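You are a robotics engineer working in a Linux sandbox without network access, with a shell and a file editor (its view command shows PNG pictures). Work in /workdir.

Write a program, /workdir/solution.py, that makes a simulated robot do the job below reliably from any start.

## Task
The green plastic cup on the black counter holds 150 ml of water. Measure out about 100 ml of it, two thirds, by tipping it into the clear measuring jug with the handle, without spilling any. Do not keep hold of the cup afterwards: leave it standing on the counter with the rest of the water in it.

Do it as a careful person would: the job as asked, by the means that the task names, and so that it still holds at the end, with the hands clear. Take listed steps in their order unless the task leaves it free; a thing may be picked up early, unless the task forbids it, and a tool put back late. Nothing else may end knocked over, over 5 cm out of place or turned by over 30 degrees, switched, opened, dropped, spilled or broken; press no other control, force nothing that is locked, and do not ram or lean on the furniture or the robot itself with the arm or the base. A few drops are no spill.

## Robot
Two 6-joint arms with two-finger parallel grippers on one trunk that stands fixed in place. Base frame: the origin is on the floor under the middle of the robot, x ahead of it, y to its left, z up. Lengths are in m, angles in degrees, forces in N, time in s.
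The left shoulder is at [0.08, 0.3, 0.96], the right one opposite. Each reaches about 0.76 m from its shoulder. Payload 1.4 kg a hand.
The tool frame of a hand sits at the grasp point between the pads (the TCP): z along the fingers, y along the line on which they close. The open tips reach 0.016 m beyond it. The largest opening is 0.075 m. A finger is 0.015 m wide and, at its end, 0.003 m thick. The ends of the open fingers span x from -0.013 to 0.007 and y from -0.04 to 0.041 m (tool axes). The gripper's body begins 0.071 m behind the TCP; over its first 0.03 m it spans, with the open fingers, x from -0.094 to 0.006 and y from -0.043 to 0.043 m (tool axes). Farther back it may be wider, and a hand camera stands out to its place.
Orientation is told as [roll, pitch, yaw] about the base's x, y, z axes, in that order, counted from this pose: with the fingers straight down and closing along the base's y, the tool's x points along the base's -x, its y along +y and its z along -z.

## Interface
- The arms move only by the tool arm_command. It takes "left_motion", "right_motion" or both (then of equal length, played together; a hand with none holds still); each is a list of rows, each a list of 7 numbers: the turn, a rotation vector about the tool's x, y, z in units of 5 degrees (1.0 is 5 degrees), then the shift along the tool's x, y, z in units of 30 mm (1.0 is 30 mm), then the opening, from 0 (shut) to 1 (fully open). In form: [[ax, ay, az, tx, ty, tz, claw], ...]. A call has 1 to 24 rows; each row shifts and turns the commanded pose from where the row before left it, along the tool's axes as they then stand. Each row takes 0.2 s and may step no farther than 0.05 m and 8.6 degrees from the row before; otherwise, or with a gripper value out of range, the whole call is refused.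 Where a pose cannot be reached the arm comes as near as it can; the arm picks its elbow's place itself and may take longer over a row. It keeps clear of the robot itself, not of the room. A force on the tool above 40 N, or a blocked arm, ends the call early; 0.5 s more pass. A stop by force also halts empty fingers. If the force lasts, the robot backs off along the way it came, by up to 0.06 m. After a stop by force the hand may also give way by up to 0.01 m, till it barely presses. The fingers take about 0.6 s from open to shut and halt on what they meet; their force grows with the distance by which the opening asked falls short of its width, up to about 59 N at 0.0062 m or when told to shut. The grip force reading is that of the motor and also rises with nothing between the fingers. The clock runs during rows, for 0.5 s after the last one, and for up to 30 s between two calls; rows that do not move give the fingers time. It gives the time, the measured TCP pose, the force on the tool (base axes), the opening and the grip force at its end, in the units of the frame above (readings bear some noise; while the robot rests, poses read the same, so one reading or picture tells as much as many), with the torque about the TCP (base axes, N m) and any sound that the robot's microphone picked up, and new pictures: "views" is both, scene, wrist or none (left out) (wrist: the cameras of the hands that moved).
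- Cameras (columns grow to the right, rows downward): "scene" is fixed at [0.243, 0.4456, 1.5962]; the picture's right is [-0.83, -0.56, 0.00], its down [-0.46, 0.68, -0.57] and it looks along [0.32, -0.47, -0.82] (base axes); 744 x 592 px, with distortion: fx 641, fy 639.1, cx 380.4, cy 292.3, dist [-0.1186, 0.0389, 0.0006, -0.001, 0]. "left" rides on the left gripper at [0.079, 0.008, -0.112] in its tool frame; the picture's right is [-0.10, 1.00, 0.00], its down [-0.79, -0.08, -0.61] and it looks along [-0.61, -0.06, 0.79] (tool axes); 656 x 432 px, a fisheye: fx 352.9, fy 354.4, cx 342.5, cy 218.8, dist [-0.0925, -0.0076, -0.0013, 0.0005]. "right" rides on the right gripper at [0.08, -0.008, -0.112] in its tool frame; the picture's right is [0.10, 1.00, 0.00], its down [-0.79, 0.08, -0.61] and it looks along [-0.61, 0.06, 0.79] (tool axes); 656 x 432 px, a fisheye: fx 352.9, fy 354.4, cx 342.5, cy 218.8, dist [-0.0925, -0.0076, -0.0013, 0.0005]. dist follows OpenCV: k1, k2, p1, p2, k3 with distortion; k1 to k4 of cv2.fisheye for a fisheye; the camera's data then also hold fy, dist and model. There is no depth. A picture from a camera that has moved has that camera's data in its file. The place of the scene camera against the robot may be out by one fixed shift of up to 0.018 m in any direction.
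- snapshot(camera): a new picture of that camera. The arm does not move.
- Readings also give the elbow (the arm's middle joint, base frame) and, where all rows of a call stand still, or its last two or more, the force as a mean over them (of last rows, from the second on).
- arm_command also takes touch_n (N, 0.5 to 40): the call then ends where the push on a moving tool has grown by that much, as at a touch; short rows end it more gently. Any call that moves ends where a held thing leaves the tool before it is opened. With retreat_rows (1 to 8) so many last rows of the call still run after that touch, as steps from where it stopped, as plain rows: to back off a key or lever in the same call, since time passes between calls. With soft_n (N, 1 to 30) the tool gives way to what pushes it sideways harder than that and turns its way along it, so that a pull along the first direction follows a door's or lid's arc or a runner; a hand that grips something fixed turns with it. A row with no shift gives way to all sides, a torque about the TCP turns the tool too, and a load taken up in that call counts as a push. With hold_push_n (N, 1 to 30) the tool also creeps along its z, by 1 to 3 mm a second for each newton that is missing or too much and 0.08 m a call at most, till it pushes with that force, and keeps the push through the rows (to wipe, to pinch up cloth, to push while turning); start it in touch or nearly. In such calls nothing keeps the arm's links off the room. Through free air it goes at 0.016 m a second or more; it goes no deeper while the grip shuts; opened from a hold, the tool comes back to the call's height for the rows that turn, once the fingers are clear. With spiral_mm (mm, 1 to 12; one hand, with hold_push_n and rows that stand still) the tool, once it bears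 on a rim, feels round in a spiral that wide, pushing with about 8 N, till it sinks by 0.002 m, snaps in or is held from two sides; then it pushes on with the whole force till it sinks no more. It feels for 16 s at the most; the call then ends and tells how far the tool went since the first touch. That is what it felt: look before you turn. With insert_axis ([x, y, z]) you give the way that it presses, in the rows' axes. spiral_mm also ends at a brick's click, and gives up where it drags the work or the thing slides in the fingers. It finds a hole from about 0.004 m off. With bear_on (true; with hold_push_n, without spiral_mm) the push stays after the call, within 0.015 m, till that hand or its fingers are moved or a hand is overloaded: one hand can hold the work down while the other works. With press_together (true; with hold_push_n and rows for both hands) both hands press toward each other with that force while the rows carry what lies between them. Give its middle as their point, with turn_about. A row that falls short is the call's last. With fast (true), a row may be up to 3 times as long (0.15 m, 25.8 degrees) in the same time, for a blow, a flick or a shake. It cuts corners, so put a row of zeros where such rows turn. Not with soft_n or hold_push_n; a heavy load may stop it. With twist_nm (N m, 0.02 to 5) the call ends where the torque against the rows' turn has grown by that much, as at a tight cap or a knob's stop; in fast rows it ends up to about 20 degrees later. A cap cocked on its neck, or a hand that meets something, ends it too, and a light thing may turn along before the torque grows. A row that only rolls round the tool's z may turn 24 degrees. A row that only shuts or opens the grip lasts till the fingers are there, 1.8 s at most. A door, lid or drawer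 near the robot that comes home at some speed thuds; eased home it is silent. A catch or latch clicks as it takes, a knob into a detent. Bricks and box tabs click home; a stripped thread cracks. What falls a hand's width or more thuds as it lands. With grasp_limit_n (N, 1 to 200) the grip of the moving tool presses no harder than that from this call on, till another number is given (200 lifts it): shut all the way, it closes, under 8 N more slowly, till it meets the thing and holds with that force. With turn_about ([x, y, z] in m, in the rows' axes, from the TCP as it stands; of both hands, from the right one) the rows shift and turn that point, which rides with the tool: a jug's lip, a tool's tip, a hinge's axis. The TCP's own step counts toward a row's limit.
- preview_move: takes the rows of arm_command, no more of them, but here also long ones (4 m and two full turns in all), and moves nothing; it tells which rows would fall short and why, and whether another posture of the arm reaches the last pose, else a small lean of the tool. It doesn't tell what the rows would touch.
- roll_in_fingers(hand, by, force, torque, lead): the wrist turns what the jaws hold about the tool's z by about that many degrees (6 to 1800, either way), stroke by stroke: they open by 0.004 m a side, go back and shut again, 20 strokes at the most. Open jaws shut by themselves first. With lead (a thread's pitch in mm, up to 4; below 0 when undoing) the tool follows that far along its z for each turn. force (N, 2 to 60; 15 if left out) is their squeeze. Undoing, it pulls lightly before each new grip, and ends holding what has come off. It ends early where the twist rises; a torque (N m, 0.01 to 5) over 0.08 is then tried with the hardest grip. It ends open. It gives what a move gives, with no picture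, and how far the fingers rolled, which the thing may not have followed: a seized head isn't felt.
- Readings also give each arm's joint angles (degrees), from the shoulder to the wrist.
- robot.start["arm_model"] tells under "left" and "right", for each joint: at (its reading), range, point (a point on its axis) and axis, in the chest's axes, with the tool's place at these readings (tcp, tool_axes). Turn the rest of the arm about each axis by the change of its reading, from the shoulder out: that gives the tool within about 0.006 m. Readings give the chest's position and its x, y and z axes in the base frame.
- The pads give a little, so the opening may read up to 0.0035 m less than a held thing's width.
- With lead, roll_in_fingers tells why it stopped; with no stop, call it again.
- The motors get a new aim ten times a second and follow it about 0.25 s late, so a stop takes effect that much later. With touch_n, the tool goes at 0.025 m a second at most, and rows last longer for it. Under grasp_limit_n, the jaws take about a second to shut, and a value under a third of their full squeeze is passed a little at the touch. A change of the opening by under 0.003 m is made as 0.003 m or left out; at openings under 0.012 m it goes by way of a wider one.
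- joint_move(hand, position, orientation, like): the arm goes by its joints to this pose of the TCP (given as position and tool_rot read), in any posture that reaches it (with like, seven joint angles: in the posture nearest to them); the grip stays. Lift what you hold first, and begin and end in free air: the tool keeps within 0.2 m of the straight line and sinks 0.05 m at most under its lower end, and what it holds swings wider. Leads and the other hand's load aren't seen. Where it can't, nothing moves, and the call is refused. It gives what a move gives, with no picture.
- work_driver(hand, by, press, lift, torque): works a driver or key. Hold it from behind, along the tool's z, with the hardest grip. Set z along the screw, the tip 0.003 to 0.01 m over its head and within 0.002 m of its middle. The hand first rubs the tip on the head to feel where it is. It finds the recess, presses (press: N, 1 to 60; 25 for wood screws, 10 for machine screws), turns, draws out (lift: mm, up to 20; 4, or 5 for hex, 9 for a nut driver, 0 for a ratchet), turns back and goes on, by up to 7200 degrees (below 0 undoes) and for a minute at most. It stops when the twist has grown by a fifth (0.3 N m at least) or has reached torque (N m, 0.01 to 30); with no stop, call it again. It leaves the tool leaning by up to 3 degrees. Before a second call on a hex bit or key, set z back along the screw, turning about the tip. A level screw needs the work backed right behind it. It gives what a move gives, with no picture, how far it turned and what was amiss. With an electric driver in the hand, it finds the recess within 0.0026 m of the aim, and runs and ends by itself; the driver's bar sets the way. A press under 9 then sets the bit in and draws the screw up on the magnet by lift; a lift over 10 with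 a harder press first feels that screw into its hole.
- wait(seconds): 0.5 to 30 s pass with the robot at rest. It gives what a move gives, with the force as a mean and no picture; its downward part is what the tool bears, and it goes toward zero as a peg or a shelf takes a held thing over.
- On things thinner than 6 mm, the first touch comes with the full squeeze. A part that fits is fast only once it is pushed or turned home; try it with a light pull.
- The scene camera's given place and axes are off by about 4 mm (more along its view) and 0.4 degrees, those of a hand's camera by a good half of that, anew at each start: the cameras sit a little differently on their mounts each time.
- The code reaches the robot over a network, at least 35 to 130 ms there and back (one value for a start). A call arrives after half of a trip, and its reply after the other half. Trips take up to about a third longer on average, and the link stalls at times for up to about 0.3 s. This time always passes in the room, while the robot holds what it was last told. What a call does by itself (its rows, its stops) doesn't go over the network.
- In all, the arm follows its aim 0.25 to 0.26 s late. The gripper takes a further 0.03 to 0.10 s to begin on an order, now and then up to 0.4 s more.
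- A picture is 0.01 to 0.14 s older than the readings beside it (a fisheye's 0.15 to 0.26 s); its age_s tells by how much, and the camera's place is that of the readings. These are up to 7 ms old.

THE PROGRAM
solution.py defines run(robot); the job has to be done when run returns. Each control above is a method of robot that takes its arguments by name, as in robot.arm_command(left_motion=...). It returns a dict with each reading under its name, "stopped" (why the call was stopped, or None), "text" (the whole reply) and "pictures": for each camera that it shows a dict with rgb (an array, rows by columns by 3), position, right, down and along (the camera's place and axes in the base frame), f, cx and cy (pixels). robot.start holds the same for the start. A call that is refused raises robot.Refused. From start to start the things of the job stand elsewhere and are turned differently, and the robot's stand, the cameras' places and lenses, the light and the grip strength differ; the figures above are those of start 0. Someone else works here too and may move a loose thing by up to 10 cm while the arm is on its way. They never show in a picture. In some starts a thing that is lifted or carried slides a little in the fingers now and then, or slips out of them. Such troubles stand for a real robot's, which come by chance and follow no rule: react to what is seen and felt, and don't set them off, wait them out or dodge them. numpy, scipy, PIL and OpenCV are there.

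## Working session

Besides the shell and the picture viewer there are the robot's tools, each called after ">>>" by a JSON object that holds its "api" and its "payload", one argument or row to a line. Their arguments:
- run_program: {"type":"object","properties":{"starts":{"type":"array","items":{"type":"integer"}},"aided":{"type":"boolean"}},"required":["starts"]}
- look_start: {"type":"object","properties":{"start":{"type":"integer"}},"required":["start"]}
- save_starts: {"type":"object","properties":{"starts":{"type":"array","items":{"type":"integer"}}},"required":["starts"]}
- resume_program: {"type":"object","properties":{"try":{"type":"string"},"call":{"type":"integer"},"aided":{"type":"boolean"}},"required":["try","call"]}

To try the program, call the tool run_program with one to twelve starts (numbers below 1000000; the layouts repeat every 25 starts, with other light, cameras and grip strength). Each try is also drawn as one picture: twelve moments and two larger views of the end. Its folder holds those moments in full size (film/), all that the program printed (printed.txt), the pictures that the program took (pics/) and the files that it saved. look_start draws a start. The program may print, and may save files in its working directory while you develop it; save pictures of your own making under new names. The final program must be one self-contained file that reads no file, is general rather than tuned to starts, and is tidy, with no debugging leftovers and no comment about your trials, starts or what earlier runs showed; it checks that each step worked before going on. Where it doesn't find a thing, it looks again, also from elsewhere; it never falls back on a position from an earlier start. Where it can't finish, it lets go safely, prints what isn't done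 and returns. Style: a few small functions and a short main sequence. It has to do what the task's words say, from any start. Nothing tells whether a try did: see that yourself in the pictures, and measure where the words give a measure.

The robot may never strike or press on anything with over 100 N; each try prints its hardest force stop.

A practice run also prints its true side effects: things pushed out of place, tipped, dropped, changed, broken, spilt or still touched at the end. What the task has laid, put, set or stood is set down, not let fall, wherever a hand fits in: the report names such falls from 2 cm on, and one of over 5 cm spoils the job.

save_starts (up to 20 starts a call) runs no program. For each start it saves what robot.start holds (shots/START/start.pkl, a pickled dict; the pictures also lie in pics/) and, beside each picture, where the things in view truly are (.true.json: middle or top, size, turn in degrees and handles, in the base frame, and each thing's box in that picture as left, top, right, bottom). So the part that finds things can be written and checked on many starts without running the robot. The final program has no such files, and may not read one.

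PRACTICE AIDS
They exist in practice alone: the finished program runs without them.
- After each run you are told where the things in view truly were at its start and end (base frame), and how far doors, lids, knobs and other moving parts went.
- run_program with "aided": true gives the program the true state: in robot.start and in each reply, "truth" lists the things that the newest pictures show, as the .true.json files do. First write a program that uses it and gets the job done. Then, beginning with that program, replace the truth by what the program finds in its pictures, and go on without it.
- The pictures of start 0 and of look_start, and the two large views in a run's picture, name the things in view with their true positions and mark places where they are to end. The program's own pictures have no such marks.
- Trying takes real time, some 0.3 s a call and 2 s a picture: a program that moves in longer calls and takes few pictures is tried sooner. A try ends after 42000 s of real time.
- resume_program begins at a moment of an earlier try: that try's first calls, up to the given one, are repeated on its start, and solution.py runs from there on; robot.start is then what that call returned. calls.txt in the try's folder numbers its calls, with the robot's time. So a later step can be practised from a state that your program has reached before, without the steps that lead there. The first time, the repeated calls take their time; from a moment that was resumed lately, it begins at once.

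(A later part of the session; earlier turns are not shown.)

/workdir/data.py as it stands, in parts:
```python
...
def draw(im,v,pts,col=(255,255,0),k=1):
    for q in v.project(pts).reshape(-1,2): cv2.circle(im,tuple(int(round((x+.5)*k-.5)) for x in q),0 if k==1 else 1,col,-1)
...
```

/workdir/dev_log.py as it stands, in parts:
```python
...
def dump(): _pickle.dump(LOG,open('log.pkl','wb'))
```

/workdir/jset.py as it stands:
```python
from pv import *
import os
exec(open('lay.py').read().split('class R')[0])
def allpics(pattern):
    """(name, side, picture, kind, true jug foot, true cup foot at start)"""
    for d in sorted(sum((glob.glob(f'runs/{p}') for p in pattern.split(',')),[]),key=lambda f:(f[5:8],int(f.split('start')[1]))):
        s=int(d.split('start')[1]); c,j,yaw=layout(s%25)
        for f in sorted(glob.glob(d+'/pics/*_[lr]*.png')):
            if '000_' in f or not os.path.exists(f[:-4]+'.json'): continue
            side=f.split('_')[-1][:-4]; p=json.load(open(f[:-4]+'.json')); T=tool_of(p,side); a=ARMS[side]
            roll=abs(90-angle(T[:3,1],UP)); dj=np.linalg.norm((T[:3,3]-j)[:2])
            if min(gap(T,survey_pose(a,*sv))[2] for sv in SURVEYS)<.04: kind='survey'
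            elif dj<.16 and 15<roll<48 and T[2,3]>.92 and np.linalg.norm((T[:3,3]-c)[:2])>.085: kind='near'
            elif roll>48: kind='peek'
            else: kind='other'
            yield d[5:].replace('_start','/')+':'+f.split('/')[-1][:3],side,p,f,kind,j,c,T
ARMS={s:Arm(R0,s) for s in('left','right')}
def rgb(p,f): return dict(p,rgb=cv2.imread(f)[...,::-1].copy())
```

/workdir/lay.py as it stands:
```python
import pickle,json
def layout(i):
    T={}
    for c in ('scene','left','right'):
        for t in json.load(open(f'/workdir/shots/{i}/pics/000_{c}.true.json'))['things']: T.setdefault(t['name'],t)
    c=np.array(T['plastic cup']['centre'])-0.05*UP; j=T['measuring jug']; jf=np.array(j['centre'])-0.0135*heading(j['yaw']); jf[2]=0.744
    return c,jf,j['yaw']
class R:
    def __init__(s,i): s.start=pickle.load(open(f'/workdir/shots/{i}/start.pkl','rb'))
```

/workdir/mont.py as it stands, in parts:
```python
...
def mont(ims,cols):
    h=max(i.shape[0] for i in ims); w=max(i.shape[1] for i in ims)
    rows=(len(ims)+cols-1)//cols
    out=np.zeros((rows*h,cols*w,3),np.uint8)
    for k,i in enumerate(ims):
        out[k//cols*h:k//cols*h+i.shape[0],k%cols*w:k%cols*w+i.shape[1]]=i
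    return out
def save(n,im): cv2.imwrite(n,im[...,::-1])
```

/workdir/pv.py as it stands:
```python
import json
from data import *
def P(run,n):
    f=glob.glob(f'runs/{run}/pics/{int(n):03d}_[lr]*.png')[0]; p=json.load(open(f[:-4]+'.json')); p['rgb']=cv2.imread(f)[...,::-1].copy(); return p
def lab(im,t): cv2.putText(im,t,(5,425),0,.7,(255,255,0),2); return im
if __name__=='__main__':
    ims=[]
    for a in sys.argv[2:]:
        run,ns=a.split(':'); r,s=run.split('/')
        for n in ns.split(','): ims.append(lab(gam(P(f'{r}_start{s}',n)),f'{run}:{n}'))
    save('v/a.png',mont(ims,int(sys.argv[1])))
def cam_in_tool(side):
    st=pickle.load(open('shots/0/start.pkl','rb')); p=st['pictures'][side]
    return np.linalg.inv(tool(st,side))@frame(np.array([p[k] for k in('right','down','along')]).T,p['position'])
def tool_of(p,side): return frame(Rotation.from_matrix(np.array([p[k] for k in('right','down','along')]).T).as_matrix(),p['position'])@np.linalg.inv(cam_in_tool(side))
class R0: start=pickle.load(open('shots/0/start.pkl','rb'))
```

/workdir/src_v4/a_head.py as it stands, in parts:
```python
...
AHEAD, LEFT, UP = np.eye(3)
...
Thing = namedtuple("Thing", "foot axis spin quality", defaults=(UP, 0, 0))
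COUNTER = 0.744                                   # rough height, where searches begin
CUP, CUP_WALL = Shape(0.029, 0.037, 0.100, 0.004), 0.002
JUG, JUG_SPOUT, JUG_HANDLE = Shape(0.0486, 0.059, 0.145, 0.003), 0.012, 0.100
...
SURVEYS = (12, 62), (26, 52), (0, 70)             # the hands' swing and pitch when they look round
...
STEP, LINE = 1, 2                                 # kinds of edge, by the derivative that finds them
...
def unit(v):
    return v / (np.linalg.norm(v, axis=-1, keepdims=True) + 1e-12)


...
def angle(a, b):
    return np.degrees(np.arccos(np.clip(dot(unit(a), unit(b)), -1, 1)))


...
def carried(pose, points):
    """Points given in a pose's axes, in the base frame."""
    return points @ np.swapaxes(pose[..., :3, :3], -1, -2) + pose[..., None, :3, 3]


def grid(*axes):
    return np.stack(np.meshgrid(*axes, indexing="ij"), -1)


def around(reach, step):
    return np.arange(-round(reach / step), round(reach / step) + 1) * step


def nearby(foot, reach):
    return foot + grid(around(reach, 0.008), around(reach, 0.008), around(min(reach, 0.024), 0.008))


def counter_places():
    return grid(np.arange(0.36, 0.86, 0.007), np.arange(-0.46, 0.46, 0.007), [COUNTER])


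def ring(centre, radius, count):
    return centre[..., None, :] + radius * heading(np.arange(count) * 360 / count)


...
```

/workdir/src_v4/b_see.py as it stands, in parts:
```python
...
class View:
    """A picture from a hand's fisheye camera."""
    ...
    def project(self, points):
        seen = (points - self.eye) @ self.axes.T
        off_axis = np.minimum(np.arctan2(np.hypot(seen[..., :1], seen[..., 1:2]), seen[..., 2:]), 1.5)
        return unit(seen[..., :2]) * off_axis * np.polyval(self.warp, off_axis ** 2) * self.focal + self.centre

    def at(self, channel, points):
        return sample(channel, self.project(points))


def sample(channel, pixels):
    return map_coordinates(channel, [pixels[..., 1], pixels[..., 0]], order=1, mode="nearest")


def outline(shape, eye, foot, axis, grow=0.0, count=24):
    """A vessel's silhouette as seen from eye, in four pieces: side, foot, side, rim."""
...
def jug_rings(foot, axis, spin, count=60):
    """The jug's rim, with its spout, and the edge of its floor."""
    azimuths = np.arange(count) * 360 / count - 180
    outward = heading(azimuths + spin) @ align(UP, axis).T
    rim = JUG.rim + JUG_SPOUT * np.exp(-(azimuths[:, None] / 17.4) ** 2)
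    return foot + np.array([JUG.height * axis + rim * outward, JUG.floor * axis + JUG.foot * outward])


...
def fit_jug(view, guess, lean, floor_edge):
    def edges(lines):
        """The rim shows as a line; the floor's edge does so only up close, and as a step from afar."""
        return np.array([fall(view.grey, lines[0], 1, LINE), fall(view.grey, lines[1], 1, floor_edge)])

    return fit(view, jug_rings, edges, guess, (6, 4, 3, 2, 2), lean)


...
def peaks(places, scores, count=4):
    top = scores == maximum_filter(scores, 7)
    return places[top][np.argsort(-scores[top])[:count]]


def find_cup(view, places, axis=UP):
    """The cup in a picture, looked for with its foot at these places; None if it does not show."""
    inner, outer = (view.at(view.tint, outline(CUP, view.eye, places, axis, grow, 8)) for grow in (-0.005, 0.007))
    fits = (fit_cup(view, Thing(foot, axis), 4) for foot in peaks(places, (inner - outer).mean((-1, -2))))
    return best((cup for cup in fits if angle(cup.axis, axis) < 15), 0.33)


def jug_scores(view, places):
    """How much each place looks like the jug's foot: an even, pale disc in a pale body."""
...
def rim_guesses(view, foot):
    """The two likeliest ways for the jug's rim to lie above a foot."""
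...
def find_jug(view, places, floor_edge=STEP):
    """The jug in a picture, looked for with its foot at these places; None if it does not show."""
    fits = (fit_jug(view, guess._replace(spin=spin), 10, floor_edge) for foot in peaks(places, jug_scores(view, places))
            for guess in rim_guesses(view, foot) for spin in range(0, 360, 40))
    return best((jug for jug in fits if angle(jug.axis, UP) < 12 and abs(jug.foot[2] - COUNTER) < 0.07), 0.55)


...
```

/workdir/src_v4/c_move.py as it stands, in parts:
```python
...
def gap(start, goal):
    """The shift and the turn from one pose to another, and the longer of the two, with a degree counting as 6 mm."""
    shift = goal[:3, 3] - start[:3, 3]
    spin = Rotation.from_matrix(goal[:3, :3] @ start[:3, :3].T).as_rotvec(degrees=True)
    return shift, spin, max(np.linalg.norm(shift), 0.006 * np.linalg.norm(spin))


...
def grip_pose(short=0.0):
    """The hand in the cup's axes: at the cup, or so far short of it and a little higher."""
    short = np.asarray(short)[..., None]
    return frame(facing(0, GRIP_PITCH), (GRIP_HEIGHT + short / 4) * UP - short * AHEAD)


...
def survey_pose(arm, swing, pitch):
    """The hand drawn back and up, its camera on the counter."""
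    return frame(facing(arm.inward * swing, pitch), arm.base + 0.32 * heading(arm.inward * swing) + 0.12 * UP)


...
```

View /workdir/v/a.png

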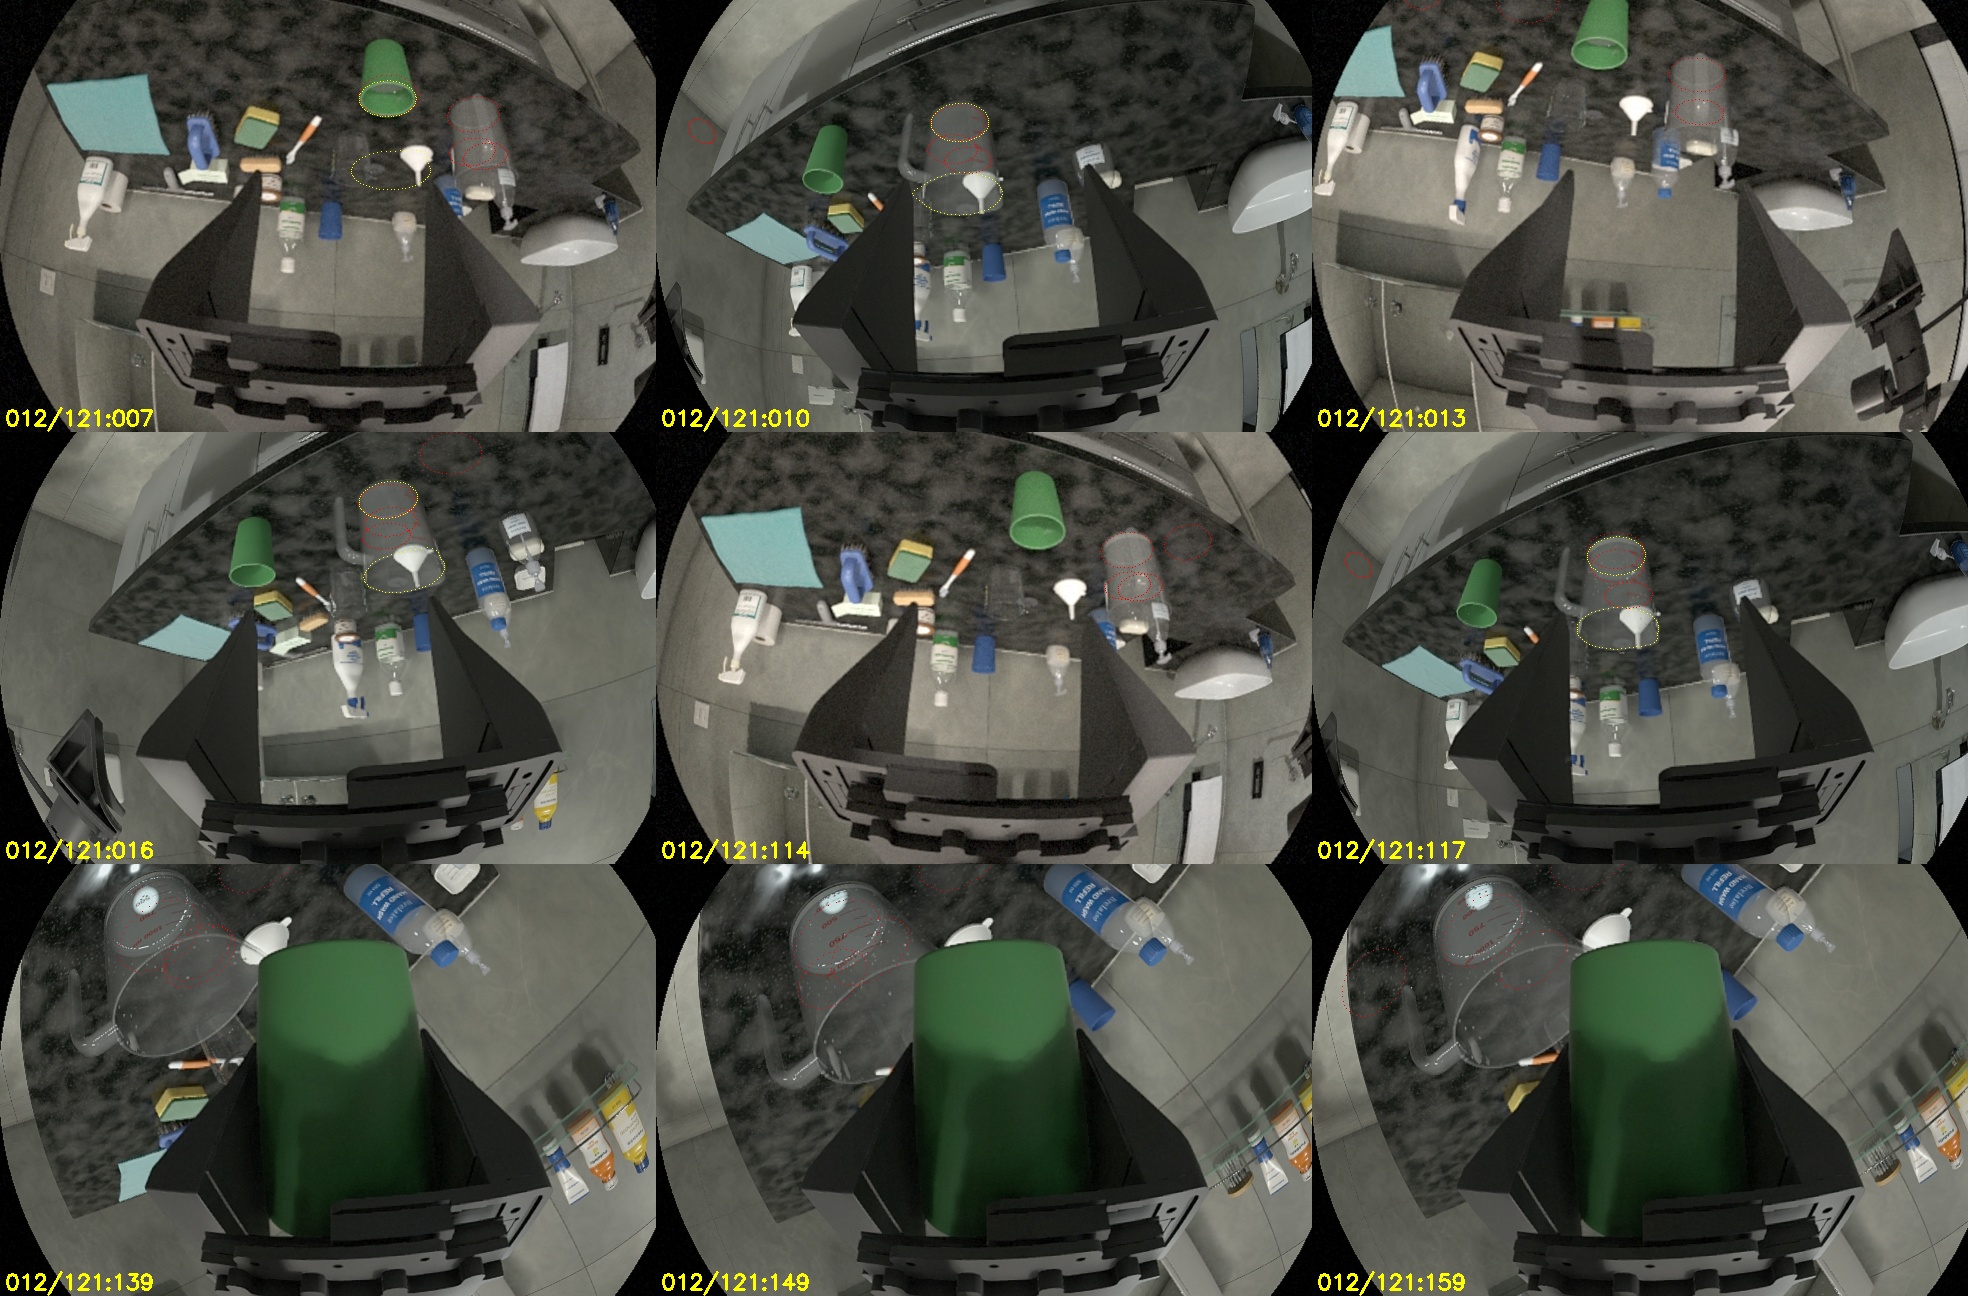

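```bash
cd /workdir && cat > t35.py <<'E'
from jset import *
ims=[]
def load_fit(v,T):
    usual=T@np.linalg.inv(grip_pose()); slides=grid(around(0.016,0.004),around(0.004,0.004),np.arange(-0.045,0.02,0.003))
    c=find_cup(v,carried(usual,slides),usual[:3,2])
    if c is None: return None,'none'
    g=np.linalg.inv(usual); return c,f'foot {(carried(g,c.foot[None])[0]*1000).round().astype(int)} ax {np.degrees((g[:3,:3]@c.axis)[:2]).round(1)} q{c.quality:.2f}'
if __name__=='__main__':
  prev=None
  for n,s,p,f,k,j,c,T in allpics('012_start121,012_start110,012_start123,012_start113,012_start114'):
    if k!='near': prev=None; continue
    v=View(rgb(p,f)); im=gam(rgb(p,f)); cup,txt=load_fit(v,T)
    if n[:7]=='012/121' and int(n[-3:])>100: continue
    jug=fit_jug(v,prev,1,LINE) if prev else find_jug(v,nearby(j,.12),LINE); prev=jug
    print(n,txt,'| jug',fmt(jug,j),'| tilt',cup and jug and round(angle(cup.axis,jug.axis),1),'read',cup and round(angle(cup.axis,UP),1))
    if jug and cup and n[4:7] in('121','110','123'):
        draw(im,v,jug_rings(*jug[:3])); draw(im,v,outline(CUP,v.eye,cup.foot,cup.axis,0,40),(255,0,255)); ims.append(lab(im,n))
  save('v/a.png',mont(ims,2))
E
time python t35.py
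```

```text
012/110:029 foot [ 20   3 -46] ax [-11.2  -1.5] q0.52 | jug none | tilt None read 34.9
012/110:038 none | jug none | tilt None read None
012/110:047 none | jug none | tilt None read None
012/110:093 foot [0 0 5] ax [2.8 0.1] q0.41 | jug [6 0 3] [-0.6 -0.7] q0.87 | tilt 36.9 read 37.6
012/110:096 foot [1 0 4] ax [ 3.  -0.7] q0.44 | jug [ 4 -1  4] [-0.4 -0.3] q0.71 | tilt 45.1 read 45.5
012/113:029 foot [ 6 -1  6] ax [-0.3  0.2] q0.38 | jug [ 10 -10  12] [-1.9  1.7] q0.86 | tilt 37.1 read 35.4
012/113:032 foot [ 7 -2  7] ax [-3.6  1.5] q0.46 | jug [ 8 -9 11] [-1.9  1.8] q0.60 | tilt 41.2 read 39.7
012/113:034 foot [ 7 -2  7] ax [-3.4  1.6] q0.41 | jug [  7 -10   9] [-1.6  2. ] q0.58 | tilt 43.8 read 42.0
012/114:029 foot [ 18   2 -34] ax [-11.   -1.1] q0.62 | jug none | tilt None read 34.5
012/114:038 foot [ 18   3 -34] ax [-11.3  -1.2] q0.55 | jug [  9 -13  -3] [-1.4  1.9] q0.56 | tilt 39.3 read 37.5
012/114:047 foot [ 18   3 -34] ax [-11.2  -1.1] q0.67 | jug none | tilt None read 37.8
012/114:097 none | jug [  2 -15   1] [0.6 2.9] q0.78 | tilt None read None
012/114:099 foot [5 1 1] ax [-2.5 -0.2] q0.50 | jug [  2 -12  -2] [0.6 3.1] q0.62 | tilt 43.7 read 40.6
012/121:080 foot [ 6  0 -2] ax [-3.4 -0.4] q0.45 | jug [  9 -10  13] [-1.7  1.8] q0.79 | tilt 36.5 read 34.8
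012/121:083 foot [ 5  1 -2] ax [-2.1 -0.6] q0.49 | jug [ 5 -9 11] [-1.7  2.5] q0.61 | tilt 44.9 read 42.5
012/123:029 foot [ 11   1 -26] ax [-4.3  0.9] q0.69 | jug [-2 13 -2] [ 1. -3.] q0.65 | tilt 31.8 read 34.9
012/123:032 foot [ 12   2 -26] ax [-5.5  0.3] q0.78 | jug [-2 11  2] [ 0.8 -3.3] q0.68 | tilt 43.0 read 46.4
real	1m4.159s
user	1m3.670s
sys	0m0.309s
```

View /workdir/v/a.png

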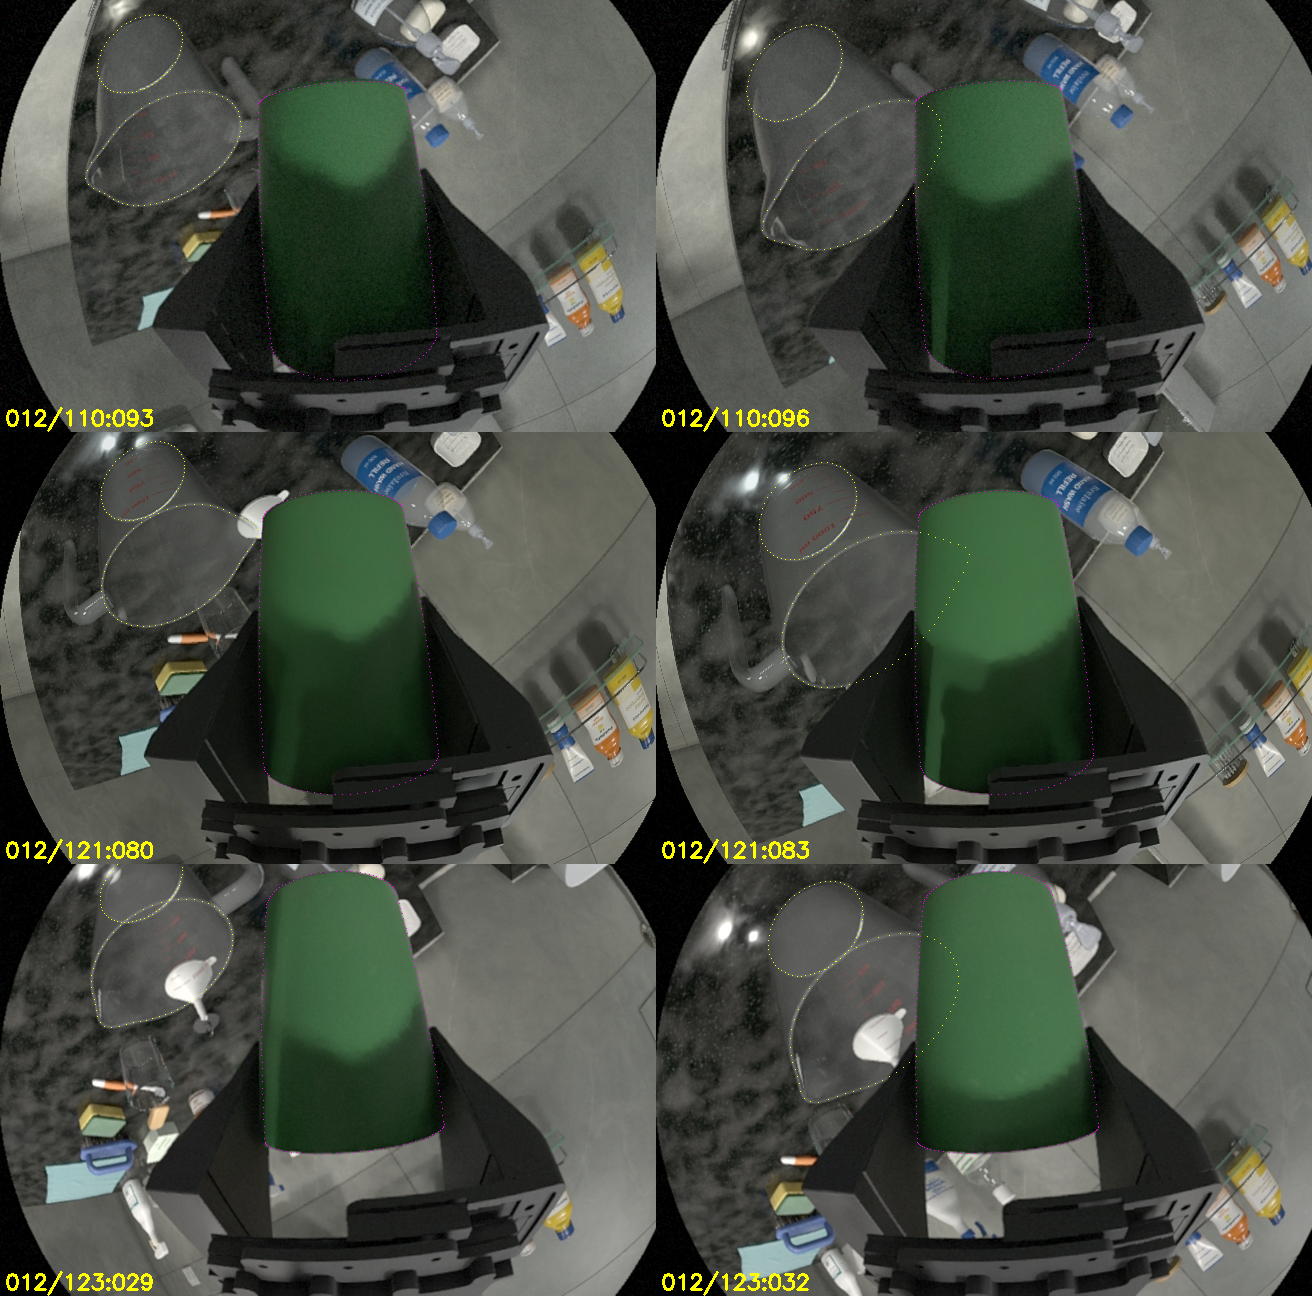

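```bash
cd /workdir && cat > t36.py <<'E'
from jset import *
import time
seen=set(); out=[]; poured={}
for n,s,p,f,k,j,c,T in allpics('009*,010*,011*,012*'):
    run=n.split(':')[0]
    if k=='near': poured[run]=True
    if k!='survey': continue
    sv=int(np.argmin([gap(T,survey_pose(ARMS[s],*x))[2] for x in SURVEYS])); key=(run,s,sv,poured.get(run,False))
    if key in seen: continue
    seen.add(key)
    v=View(rgb(p,f)); pl=counter_places(); sc=jug_scores(v,pl); pk=peaks(pl,sc); ss=peaks(sc,sc)
    fits=[max((fit_jug(v,g._replace(spin=sp),10,STEP) for g in rim_guesses(v,foot) for sp in range(0,360,40)),key=lambda t:t.quality*(angle(t.axis,UP)<12 and abs(t.foot[2]-COUNTER)<.07)) for foot in pk]
    out.append((n,s,sv,key[3],f,j,v.eye,pk,ss,[tuple(t) for t in fits])); pickle.dump(out,open('far.pkl','wb'))
E
OMP_NUM_THREADS=1 OPENBLAS_NUM_THREADS=1 nohup python t36.py > o36.txt 2>&1 &
cat > t37.py <<'E'
from jset import *
from scipy.ndimage import grey_opening
import time
def rim_scores(v,places,mode):
    if mode=='hat':
        g=gaussian_filter(v.grey,.6); hat=np.clip((g-grey_opening(g,5))/(g+30)*15,0,1)
        m=gaussian_filter(maximum_filter(hat,3),1); m=m-gaussian_filter(m,6)
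        return v.at(m,ring(places+JUG.height*UP,JUG.rim,32)).mean(-1)
    if mode=='dir':
        px=v.project(ring(places+JUG.height*UP,JUG.rim,32)); t=unit(np.roll(px,1,-2)-np.roll(px,-1,-2))
        a,b,c=(gaussian_filter(v.grey,1.2,order=o) for o in((0,2),(1,1),(2,0)))
        d=np.hypot(a-c,2*b); s=np.clip(np.minimum(d,(d-a-c)/2*1)*(a+c<0)/1.5,0,1)
        U,V=(gaussian_filter(s*x/(d+1e-9),1.5) for x in (a-c,2*b))
        return (sample(U,px)*(t[...,0]**2-t[...,1]**2)+sample(V,px)*2*t[...,0]*t[...,1]).mean(-1)
if __name__=='__main__':
  for n,s,p,f,k,j,c,T in allpics(sys.argv[1]):
    if k!='near': continue
    v=View(rgb(p,f)); pl=j+grid(around(.09,.003),around(.09,.003),around(.024,.008)); o=''
    for mode in('hat','dir'):
        t0=time.time(); sc=rim_scores(v,pl,mode); pk=peaks(pl,sc,400); ss=peaks(sc,sc,400); far=np.linalg.norm(pk-pk[0],axis=1)>.05
        o+=f' | {((pk[0]-j)*1000).round().astype(int)} {ss[0]:.2f} next {ss[far][0]:.2f}'
    print(n,o,flush=True)
E
OMP_NUM_THREADS=1 timeout 550 python t37.py '012*'
```

```text
012/101:071  | [ 6 -9  8] 0.29 next 0.17 | [ 6 -9  8] 0.42 next 0.18
012/101:074  | [ 3 -6  8] 0.18 next 0.16 | [ 3 -6  8] 0.30 next 0.22
012/110:029  | [ 6 -3  0] 0.29 next 0.14 | [ 6 -3  0] 0.51 next 0.16
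012/110:038  | [ 6 -3  0] 0.32 next 0.13 | [ 6 -3  0] 0.52 next 0.17
012/110:047  | [ 6 -3  0] 0.31 next 0.16 | [ 6 -3  0] 0.51 next 0.15
012/110:093  | [ 6 -3  0] 0.33 next 0.14 | [ 6 -3  0] 0.46 next 0.17
012/110:096  | [-33  -6  -8] 0.15 next 0.13 | [ 3 -6  0] 0.30 next 0.23
012/113:029  | [ 3 -3 16] 0.22 next 0.16 | [ 3  0 16] 0.35 next 0.19
012/113:032  | [ 3 -6  8] 0.20 next 0.14 | [ 3 -6  8] 0.26 next 0.26
012/113:034  | [ 3 -3  8] 0.17 next 0.15 | [ 3 -3  8] 0.24 next 0.17
012/114:029  | [ 0 -6  0] 0.21 next 0.17 | [ 3 -9  0] 0.36 next 0.15
012/114:038  | [ 3 -6  0] 0.23 next 0.15 | [ 3 -6  0] 0.37 next 0.18
012/114:047  | [ 3 -6  0] 0.24 next 0.17 | [ 3 -6  0] 0.39 next 0.16
012/114:097  | [ 3 -9  0] 0.22 next 0.15 | [0 0 8] 0.29 next 0.24
012/114:099  | [ 6 -6 -8] 0.17 next 0.16 | [ 6 -6 -8] 0.22 next 0.18
012/116:029  | [ 9 -9  0] 0.30 next 0.20 | [3 0 8] 0.43 next 0.25
012/116:032  | [ 3 -9  0] 0.20 next 0.16 | [-33   3  16] 0.28 next 0.25
012/117:029  | [ 0 -9  0] 0.28 next 0.17 | [ 3 -9  0] 0.39 next 0.24
012/117:032  | [-3  0  8] 0.18 next 0.16 | [ 0 -9  0] 0.28 next 0.18
012/118:032  | [-69 -81  24] 0.18 next 0.15 | [ 15  72 -16] 0.28 next 0.22
012/119:030  | [-3 -3 -8] 0.23 next 0.15 | [-6  3  0] 0.40 next 0.15
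012/119:039  | [-6  3  0] 0.24 next 0.12 | [-6  3  0] 0.44 next 0.15
012/119:042  | [ 9 90  8] 0.14 next 0.13 | [-3  3  0] 0.29 next 0.15
012/120:031  | [-9  6 24] 0.26 next 0.16 | [-9  6 24] 0.40 next 0.24
012/120:034  | [-3  0 16] 0.18 next 0.17 | [ 0 -6  8] 0.27 next 0.24
012/121:080  | [ 3  0 16] 0.28 next 0.16 | [ 3 -3 16] 0.41 next 0.23
012/121:083  | [-3  3 16] 0.17 next 0.14 | [  9 -15  -8] 0.22 next 0.21
012/121:139  | [ 0  0 16] 0.28 next 0.19 | [ 0  0 16] 0.37 next 0.26
012/121:149  | [ 0  3 16] 0.17 next 0.15 | [ 0  3 16] 0.24 next 0.19
012/121:159  | [ 0  0 16] 0.18 next 0.15 | [ 0  3 16] 0.26 next 0.20
012/121:210  | [ 3  0 16] 0.24 next 0.14 | [ 3  0 16] 0.33 next 0.25
012/121:219  | [ 0  3 16] 0.21 next 0.18 | [ 0  3 16] 0.23 next 0.18
012/121:228  | [ 0  0 16] 0.23 next 0.21 | [-3 12 24] 0.29 next 0.20
012/121:278  | [ 0  0 16] 0.22 next 0.17 | [ 0  0 16] 0.34 next 0.29
012/121:287  | [ 0  3 16] 0.21 next 0.15 | [ 0  3 16] 0.28 next 0.19
012/121:296  | [ 0  3 16] 0.21 next 0.16 | [ 0  3 16] 0.25 next 0.20
012/122:035  | [9 0 0] 0.32 next 0.17 | [12  0  0] 0.39 next 0.27
012/122:038  | [ 9 -3  0] 0.28 next 0.17 | [ 9 -3  0] 0.35 next 0.25
012/123:029  | [ 3  3 -8] 0.29 next 0.18 | [ 6  3 -8] 0.42 next 0.20
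012/123:032  | [ 6 -3 -8] 0.18 next 0.16 | [ 6 -3 -8] 0.26 next 0.15
```

```bash
cd /workdir && cat > t38.py <<'E'
from jset import *
from scipy.ndimage import grey_opening
import time
def thin_lines(view):
    grey = gaussian_filter(view.grey, 0.6)
    lines = gaussian_filter(maximum_filter(np.clip(15 * (grey - grey_opening(grey, 5)) / (grey + 30), 0, 1), 3), 1)
    return lines - gaussian_filter(lines, 6)
def near(view,foot):
    lines=thin_lines(view)
    tops=foot+grid(around(.12,.003),around(.12,.003),JUG.height+around(.032,.008))
    axes=unit(grid(around(.12,.01),around(.12,.01),[1.])).reshape(-1,3); fits=[]
    for top in peaks(tops,view.at(lines,ring(tops,JUG.rim,32)).mean(-1)):
        axis=axes[view.at(lines,ring(top-(JUG.height-JUG.floor)*axes,JUG.foot,32)).mean(-1).argmax()]
        fits.append(max((fit_jug(view,Thing(top-JUG.height*axis,axis,spin),10,LINE) for spin in range(0,360,40)),key=lambda t:t.quality))
    return fits
if __name__=='__main__':
  ims=[]
  for n,s,p,f,k,j,c,T in allpics(sys.argv[1]):
    if k!='near' or T[2,3]<float(sys.argv[2]): continue
    v=View(rgb(p,f)); t0=time.time(); F=near(v,j+[.02,-.02,0])
    b=max(F,key=lambda t:t.quality); print(n,'z%.3f'%T[2,3],fmt(b,j),'spin %.0f'%(b.spin%360),[(round(t.quality,2),int(1000*np.linalg.norm(t.foot-b.foot))) for t in F].__repr__().replace('np.float64',''),'%.1fs'%(time.time()-t0),flush=True)
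    if n in sys.argv[3:]:
        im=cv2.resize(gam(rgb(p,f)),None,fx=2,fy=2,interpolation=cv2.INTER_CUBIC); a=im[:560,100:700].copy() if s=='left' else im[:560,700:1300].copy(); draw(im,v,jug_rings(*b[:3]),k=2); ims+=[a,im[:560,100:700] if s=='left' else im[:560,700:1300]]
  if ims: save('v/a.png',mont(ims,4))
E
OMP_NUM_THREADS=1 timeout 570 python t38.py '012*,011_start6,011_start9' 0.9 012/121:139 012/121:210 012/118:032 012/110:029
```

```text
011/6:029 z1.024 [11 -1  7] [-2.6  1.2] q0.82 spin 254 [((0.82), 0), ((0.82), 0), ((0.18), 158), ((0.12), 185)] 2.9s
011/6:032 z0.970 [ 121 -159   29] [10.6  7.7] q0.24 spin 118 [((0.22), 43), ((0.24), 0), ((0.16), 53), ((0.23), 44)] 3.4s
011/6:090 z1.026 [15  5  5] [-3.3  0.2] q0.75 spin 256 [((0.67), 0), ((0.75), 0), ((0.74), 0), ((0.18), 129)] 2.7s
011/6:093 z0.966 [ 139 -120   30] [-3.4 -5.2] q0.21 spin 112 [((0.21), 0), ((0.17), 47), ((0.12), 77), ((0.15), 45)] 3.0s
011/9:030 z1.019 [-3 13 -4] [ 0.9 -2.9] q0.80 spin 276 [((0.8), 0), ((0.3), 132), ((0.8), 0), ((0.21), 95)] 3.0s
011/9:033 z0.967 [-4 13 -4] [ 1.3 -3.1] q0.66 spin 320 [((0.66), 0), ((0.62), 0), ((0.17), 91), ((0.16), 83)] 2.9s
011/9:088 z1.014 [-3 11 -7] [ 0.7 -2.3] q0.69 spin 276 [((0.65), 0), ((0.66), 0), ((0.69), 0), ((0.25), 81)] 3.1s
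011/9:091 z0.966 [-3  7 -7] [ 1.4 -2. ] q0.47 spin 276 [((0.24), 113), ((0.48), 0), ((0.26), 92), ((0.21), 91)] 2.9s
012/101:071 z1.012 [ 10 -15   8] [-1.   1.9] q0.85 spin 279 [((0.85), 0), ((0.85), 0), ((0.27), 82), ((0.24), 132)] 3.0s
012/101:074 z0.980 [ 1 97 -3] [4.8 3.4] q0.18 spin 119 [((0.18), 0), ((0.18), 48), ((0.18), 50), ((0.12), 115)] 2.9s
012/110:029 z1.042 [5 2 3] [-0.3 -1.3] q0.64 spin 187 [((0.64), 0), ((0.32), 24), ((0.18), 101), ((0.18), 90)] 3.3s
012/110:038 z1.042 [6 2 2] [-0.4 -1.3] q0.66 spin 187 [((0.65), 0), ((0.38), 24), ((0.66), 0), ((0.28), 141)] 3.2s
012/110:047 z1.043 [5 1 2] [-0.3 -1. ] q0.67 spin 188 [((0.67), 0), ((0.38), 23), ((0.21), 77), ((0.2), 107)] 3.1s
012/110:093 z1.013 [6 0 3] [-0.6 -0.7] q0.87 spin 188 [((0.87), 0), ((0.35), 47), ((0.78), 0), ((0.13), 120)] 3.2s
012/110:096 z0.970 [ 4 -1  4] [-0.4 -0.3] q0.71 spin 188 [((0.25), 147), ((0.71), 0), ((0.25), 113), ((0.19), 98)] 2.8s
012/113:029 z1.022 [ 11 -10  11] [-1.9  1.6] q0.85 spin 331 [((0.85), 0), ((0.85), 0), ((0.34), 23), ((0.25), 120)] 3.0s
012/113:032 z0.971 [ 8 -9 11] [-1.9  1.8] q0.60 spin 317 [((0.6), 0), ((0.29), 138), ((0.12), 133), ((0.15), 106)] 2.8s
012/113:034 z0.966 [  8 -10   9] [-1.6  2. ] q0.58 spin 282 [((0.58), 0), ((0.12), 148), ((0.28), 147), ((0.14), 154)] 2.9s
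012/114:029 z1.038 [  0 -15  -2] [1.  2.8] q0.61 spin 262 [((0.61), 0), ((0.26), 105), ((0.19), 123), ((0.27), 107)] 3.1s
012/114:038 z1.034 [  3 -14  -1] [0.6 2.8] q0.60 spin 262 [((0.6), 0), ((0.56), 1), ((0.6), 0), ((0.22), 100)] 3.4s
012/114:047 z1.032 [  2 -14  -1] [0.7 2.8] q0.62 spin 262 [((0.62), 0), ((0.21), 125), ((0.57), 0), ((0.21), 146)] 3.2s
012/114:097 z1.024 [  2 -15   1] [0.6 2.9] q0.78 spin 262 [((0.78), 0), ((0.23), 114), ((0.36), 33), ((0.24), 108)] 3.3s
012/114:099 z0.959 [-115  108   -4] [ 6.1 -0.8] q0.16 spin 80 [((0.14), 86), ((0.15), 110), ((0.16), 0), ((0.15), 94)] 3.2s
012/116:029 z1.016 [ 9 -1  5] [-2.1 -0.8] q0.89 spin 180 [((0.89), 0), ((0.77), 1), ((0.8), 1), ((0.46), 20)] 3.4s
012/116:032 z0.977 [ 6 -3  6] [-1.4 -0.5] q0.67 spin 180 [((0.12), 119), ((0.67), 0), ((0.18), 120), ((0.15), 102)] 2.9s
012/117:029 z1.022 [ -1 -11   1] [0.8 0.6] q0.84 spin 281 [((0.84), 0), ((0.25), 136), ((0.2), 96), ((0.22), 52)] 3.1s
012/117:032 z0.965 [-2 -9  2] [0.4 0.8] q0.64 spin 280 [((0.64), 0), ((0.12), 102), ((0.21), 76), ((0.23), 57)] 3.1s
012/118:032 z0.974 [  98 -103   29] [ -4.7 -13. ] q0.21 spin 200 [((0.17), 226), ((0.21), 0), ((0.19), 72), ((0.18), 68)] 2.8s
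012/119:030 z1.040 [-9  0 -2] [1.7 0.1] q0.68 spin 149 [((0.68), 0), ((0.24), 96), ((0.2), 81), ((0.31), 201)] 3.0s
012/119:039 z1.018 [-7  1 -2] [ 1.4 -0.1] q0.84 spin 149 [((0.84), 0), ((0.32), 131), ((0.29), 79), ((0.2), 65)] 3.0s
012/119:042 z0.984 [-8  1 -3] [1.7 0.3] q0.70 spin 150 [((0.17), 127), ((0.25), 58), ((0.7), 0), ((0.26), 91)] 3.0s
012/120:031 z1.009 [ 6 -6 15] [-2.   1.3] q0.84 spin 253 [((0.84), 0), ((0.29), 151), ((0.26), 61), ((0.59), 5)] 2.9s
012/120:034 z0.985 [29 81 -9] [6.6 7.1] q0.23 spin 40 [((0.23), 0), ((0.17), 113), ((0.18), 51), ((0.15), 15)] 2.9s
012/121:080 z1.029 [  9 -10  13] [-1.6  1.9] q0.80 spin 36 [((0.78), 0), ((0.8), 0), ((0.29), 150), ((0.25), 88)] 2.8s
012/121:083 z0.970 [  6 -10  10] [-1.6  2.4] q0.64 spin 319 [((0.64), 0), ((0.28), 132), ((0.62), 0), ((0.21), 92)] 3.0s
012/121:139 z1.023 [ 11 -16   9] [-2.3  2.9] q0.59 spin 52 [((0.59), 0), ((0.18), 95), ((0.31), 119), ((0.52), 2)] 3.0s
012/121:149 z0.989 [ 11 -15   6] [-2.  2.] q0.51 spin 245 [((0.31), 121), ((0.51), 0), ((0.18), 130), ((0.51), 4)] 3.0s
012/121:159 z1.007 [  9 -15  10] [-2.2  2.9] q0.57 spin 45 [((0.57), 0), ((0.22), 74), ((0.57), 0), ((0.29), 105)] 3.2s
012/121:210 z1.024 [ 14 -13   7] [-1.5 -0.6] q0.57 spin 69 [((0.54), 7), ((0.57), 0), ((0.55), 0), ((0.28), 99)] 3.2s
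012/121:219 z1.000 [  9 -14  10] [-2.2  2.9] q0.55 spin 301 [((0.31), 90), ((0.55), 0), ((0.21), 117), ((0.2), 128)] 3.1s
012/121:228 z1.015 [  9 -13  10] [-2.2  2.8] q0.53 spin 2 [((0.52), 0), ((0.17), 106), ((0.18), 103), ((0.53), 0)] 3.3s
012/121:278 z1.026 [ 13 -14   7] [-1.5 -0.6] q0.57 spin 160 [((0.56), 3), ((0.57), 0), ((0.57), 0), ((0.54), 0)] 3.4s
012/121:287 z1.005 [ 10 -13   9] [-2.3  2.6] q0.55 spin 360 [((0.22), 140), ((0.54), 0), ((0.25), 54), ((0.55), 0)] 3.1s
012/121:296 z1.005 [ 10 -13   8] [-1.7  0.2] q0.48 spin 79 [((0.48), 0), ((0.29), 88), ((0.18), 144), ((0.24), 89)] 3.1s
012/122:035 z1.020 [9 6 3] [-0.1 -1.2] q0.82 spin 49 [((0.82), 0), ((0.82), 0), ((0.32), 151), ((0.38), 23)] 2.9s
012/122:038 z0.976 [7 3 5] [-0.7 -0.8] q0.71 spin 34 [((0.71), 0), ((0.31), 133), ((0.11), 150), ((0.35), 55)] 2.7s
012/123:029 z1.043 [-2 13 -2] [ 1. -3.] q0.65 spin 252 [((0.65), 0), ((0.65), 0), ((0.18), 78), ((0.17), 102)] 3.0s
012/123:032 z0.981 [-2 11  2] [ 0.7 -3.4] q0.67 spin 252 [((0.67), 0), ((0.21), 119), ((0.17), 99), ((0.2), 102)] 3.0s
```

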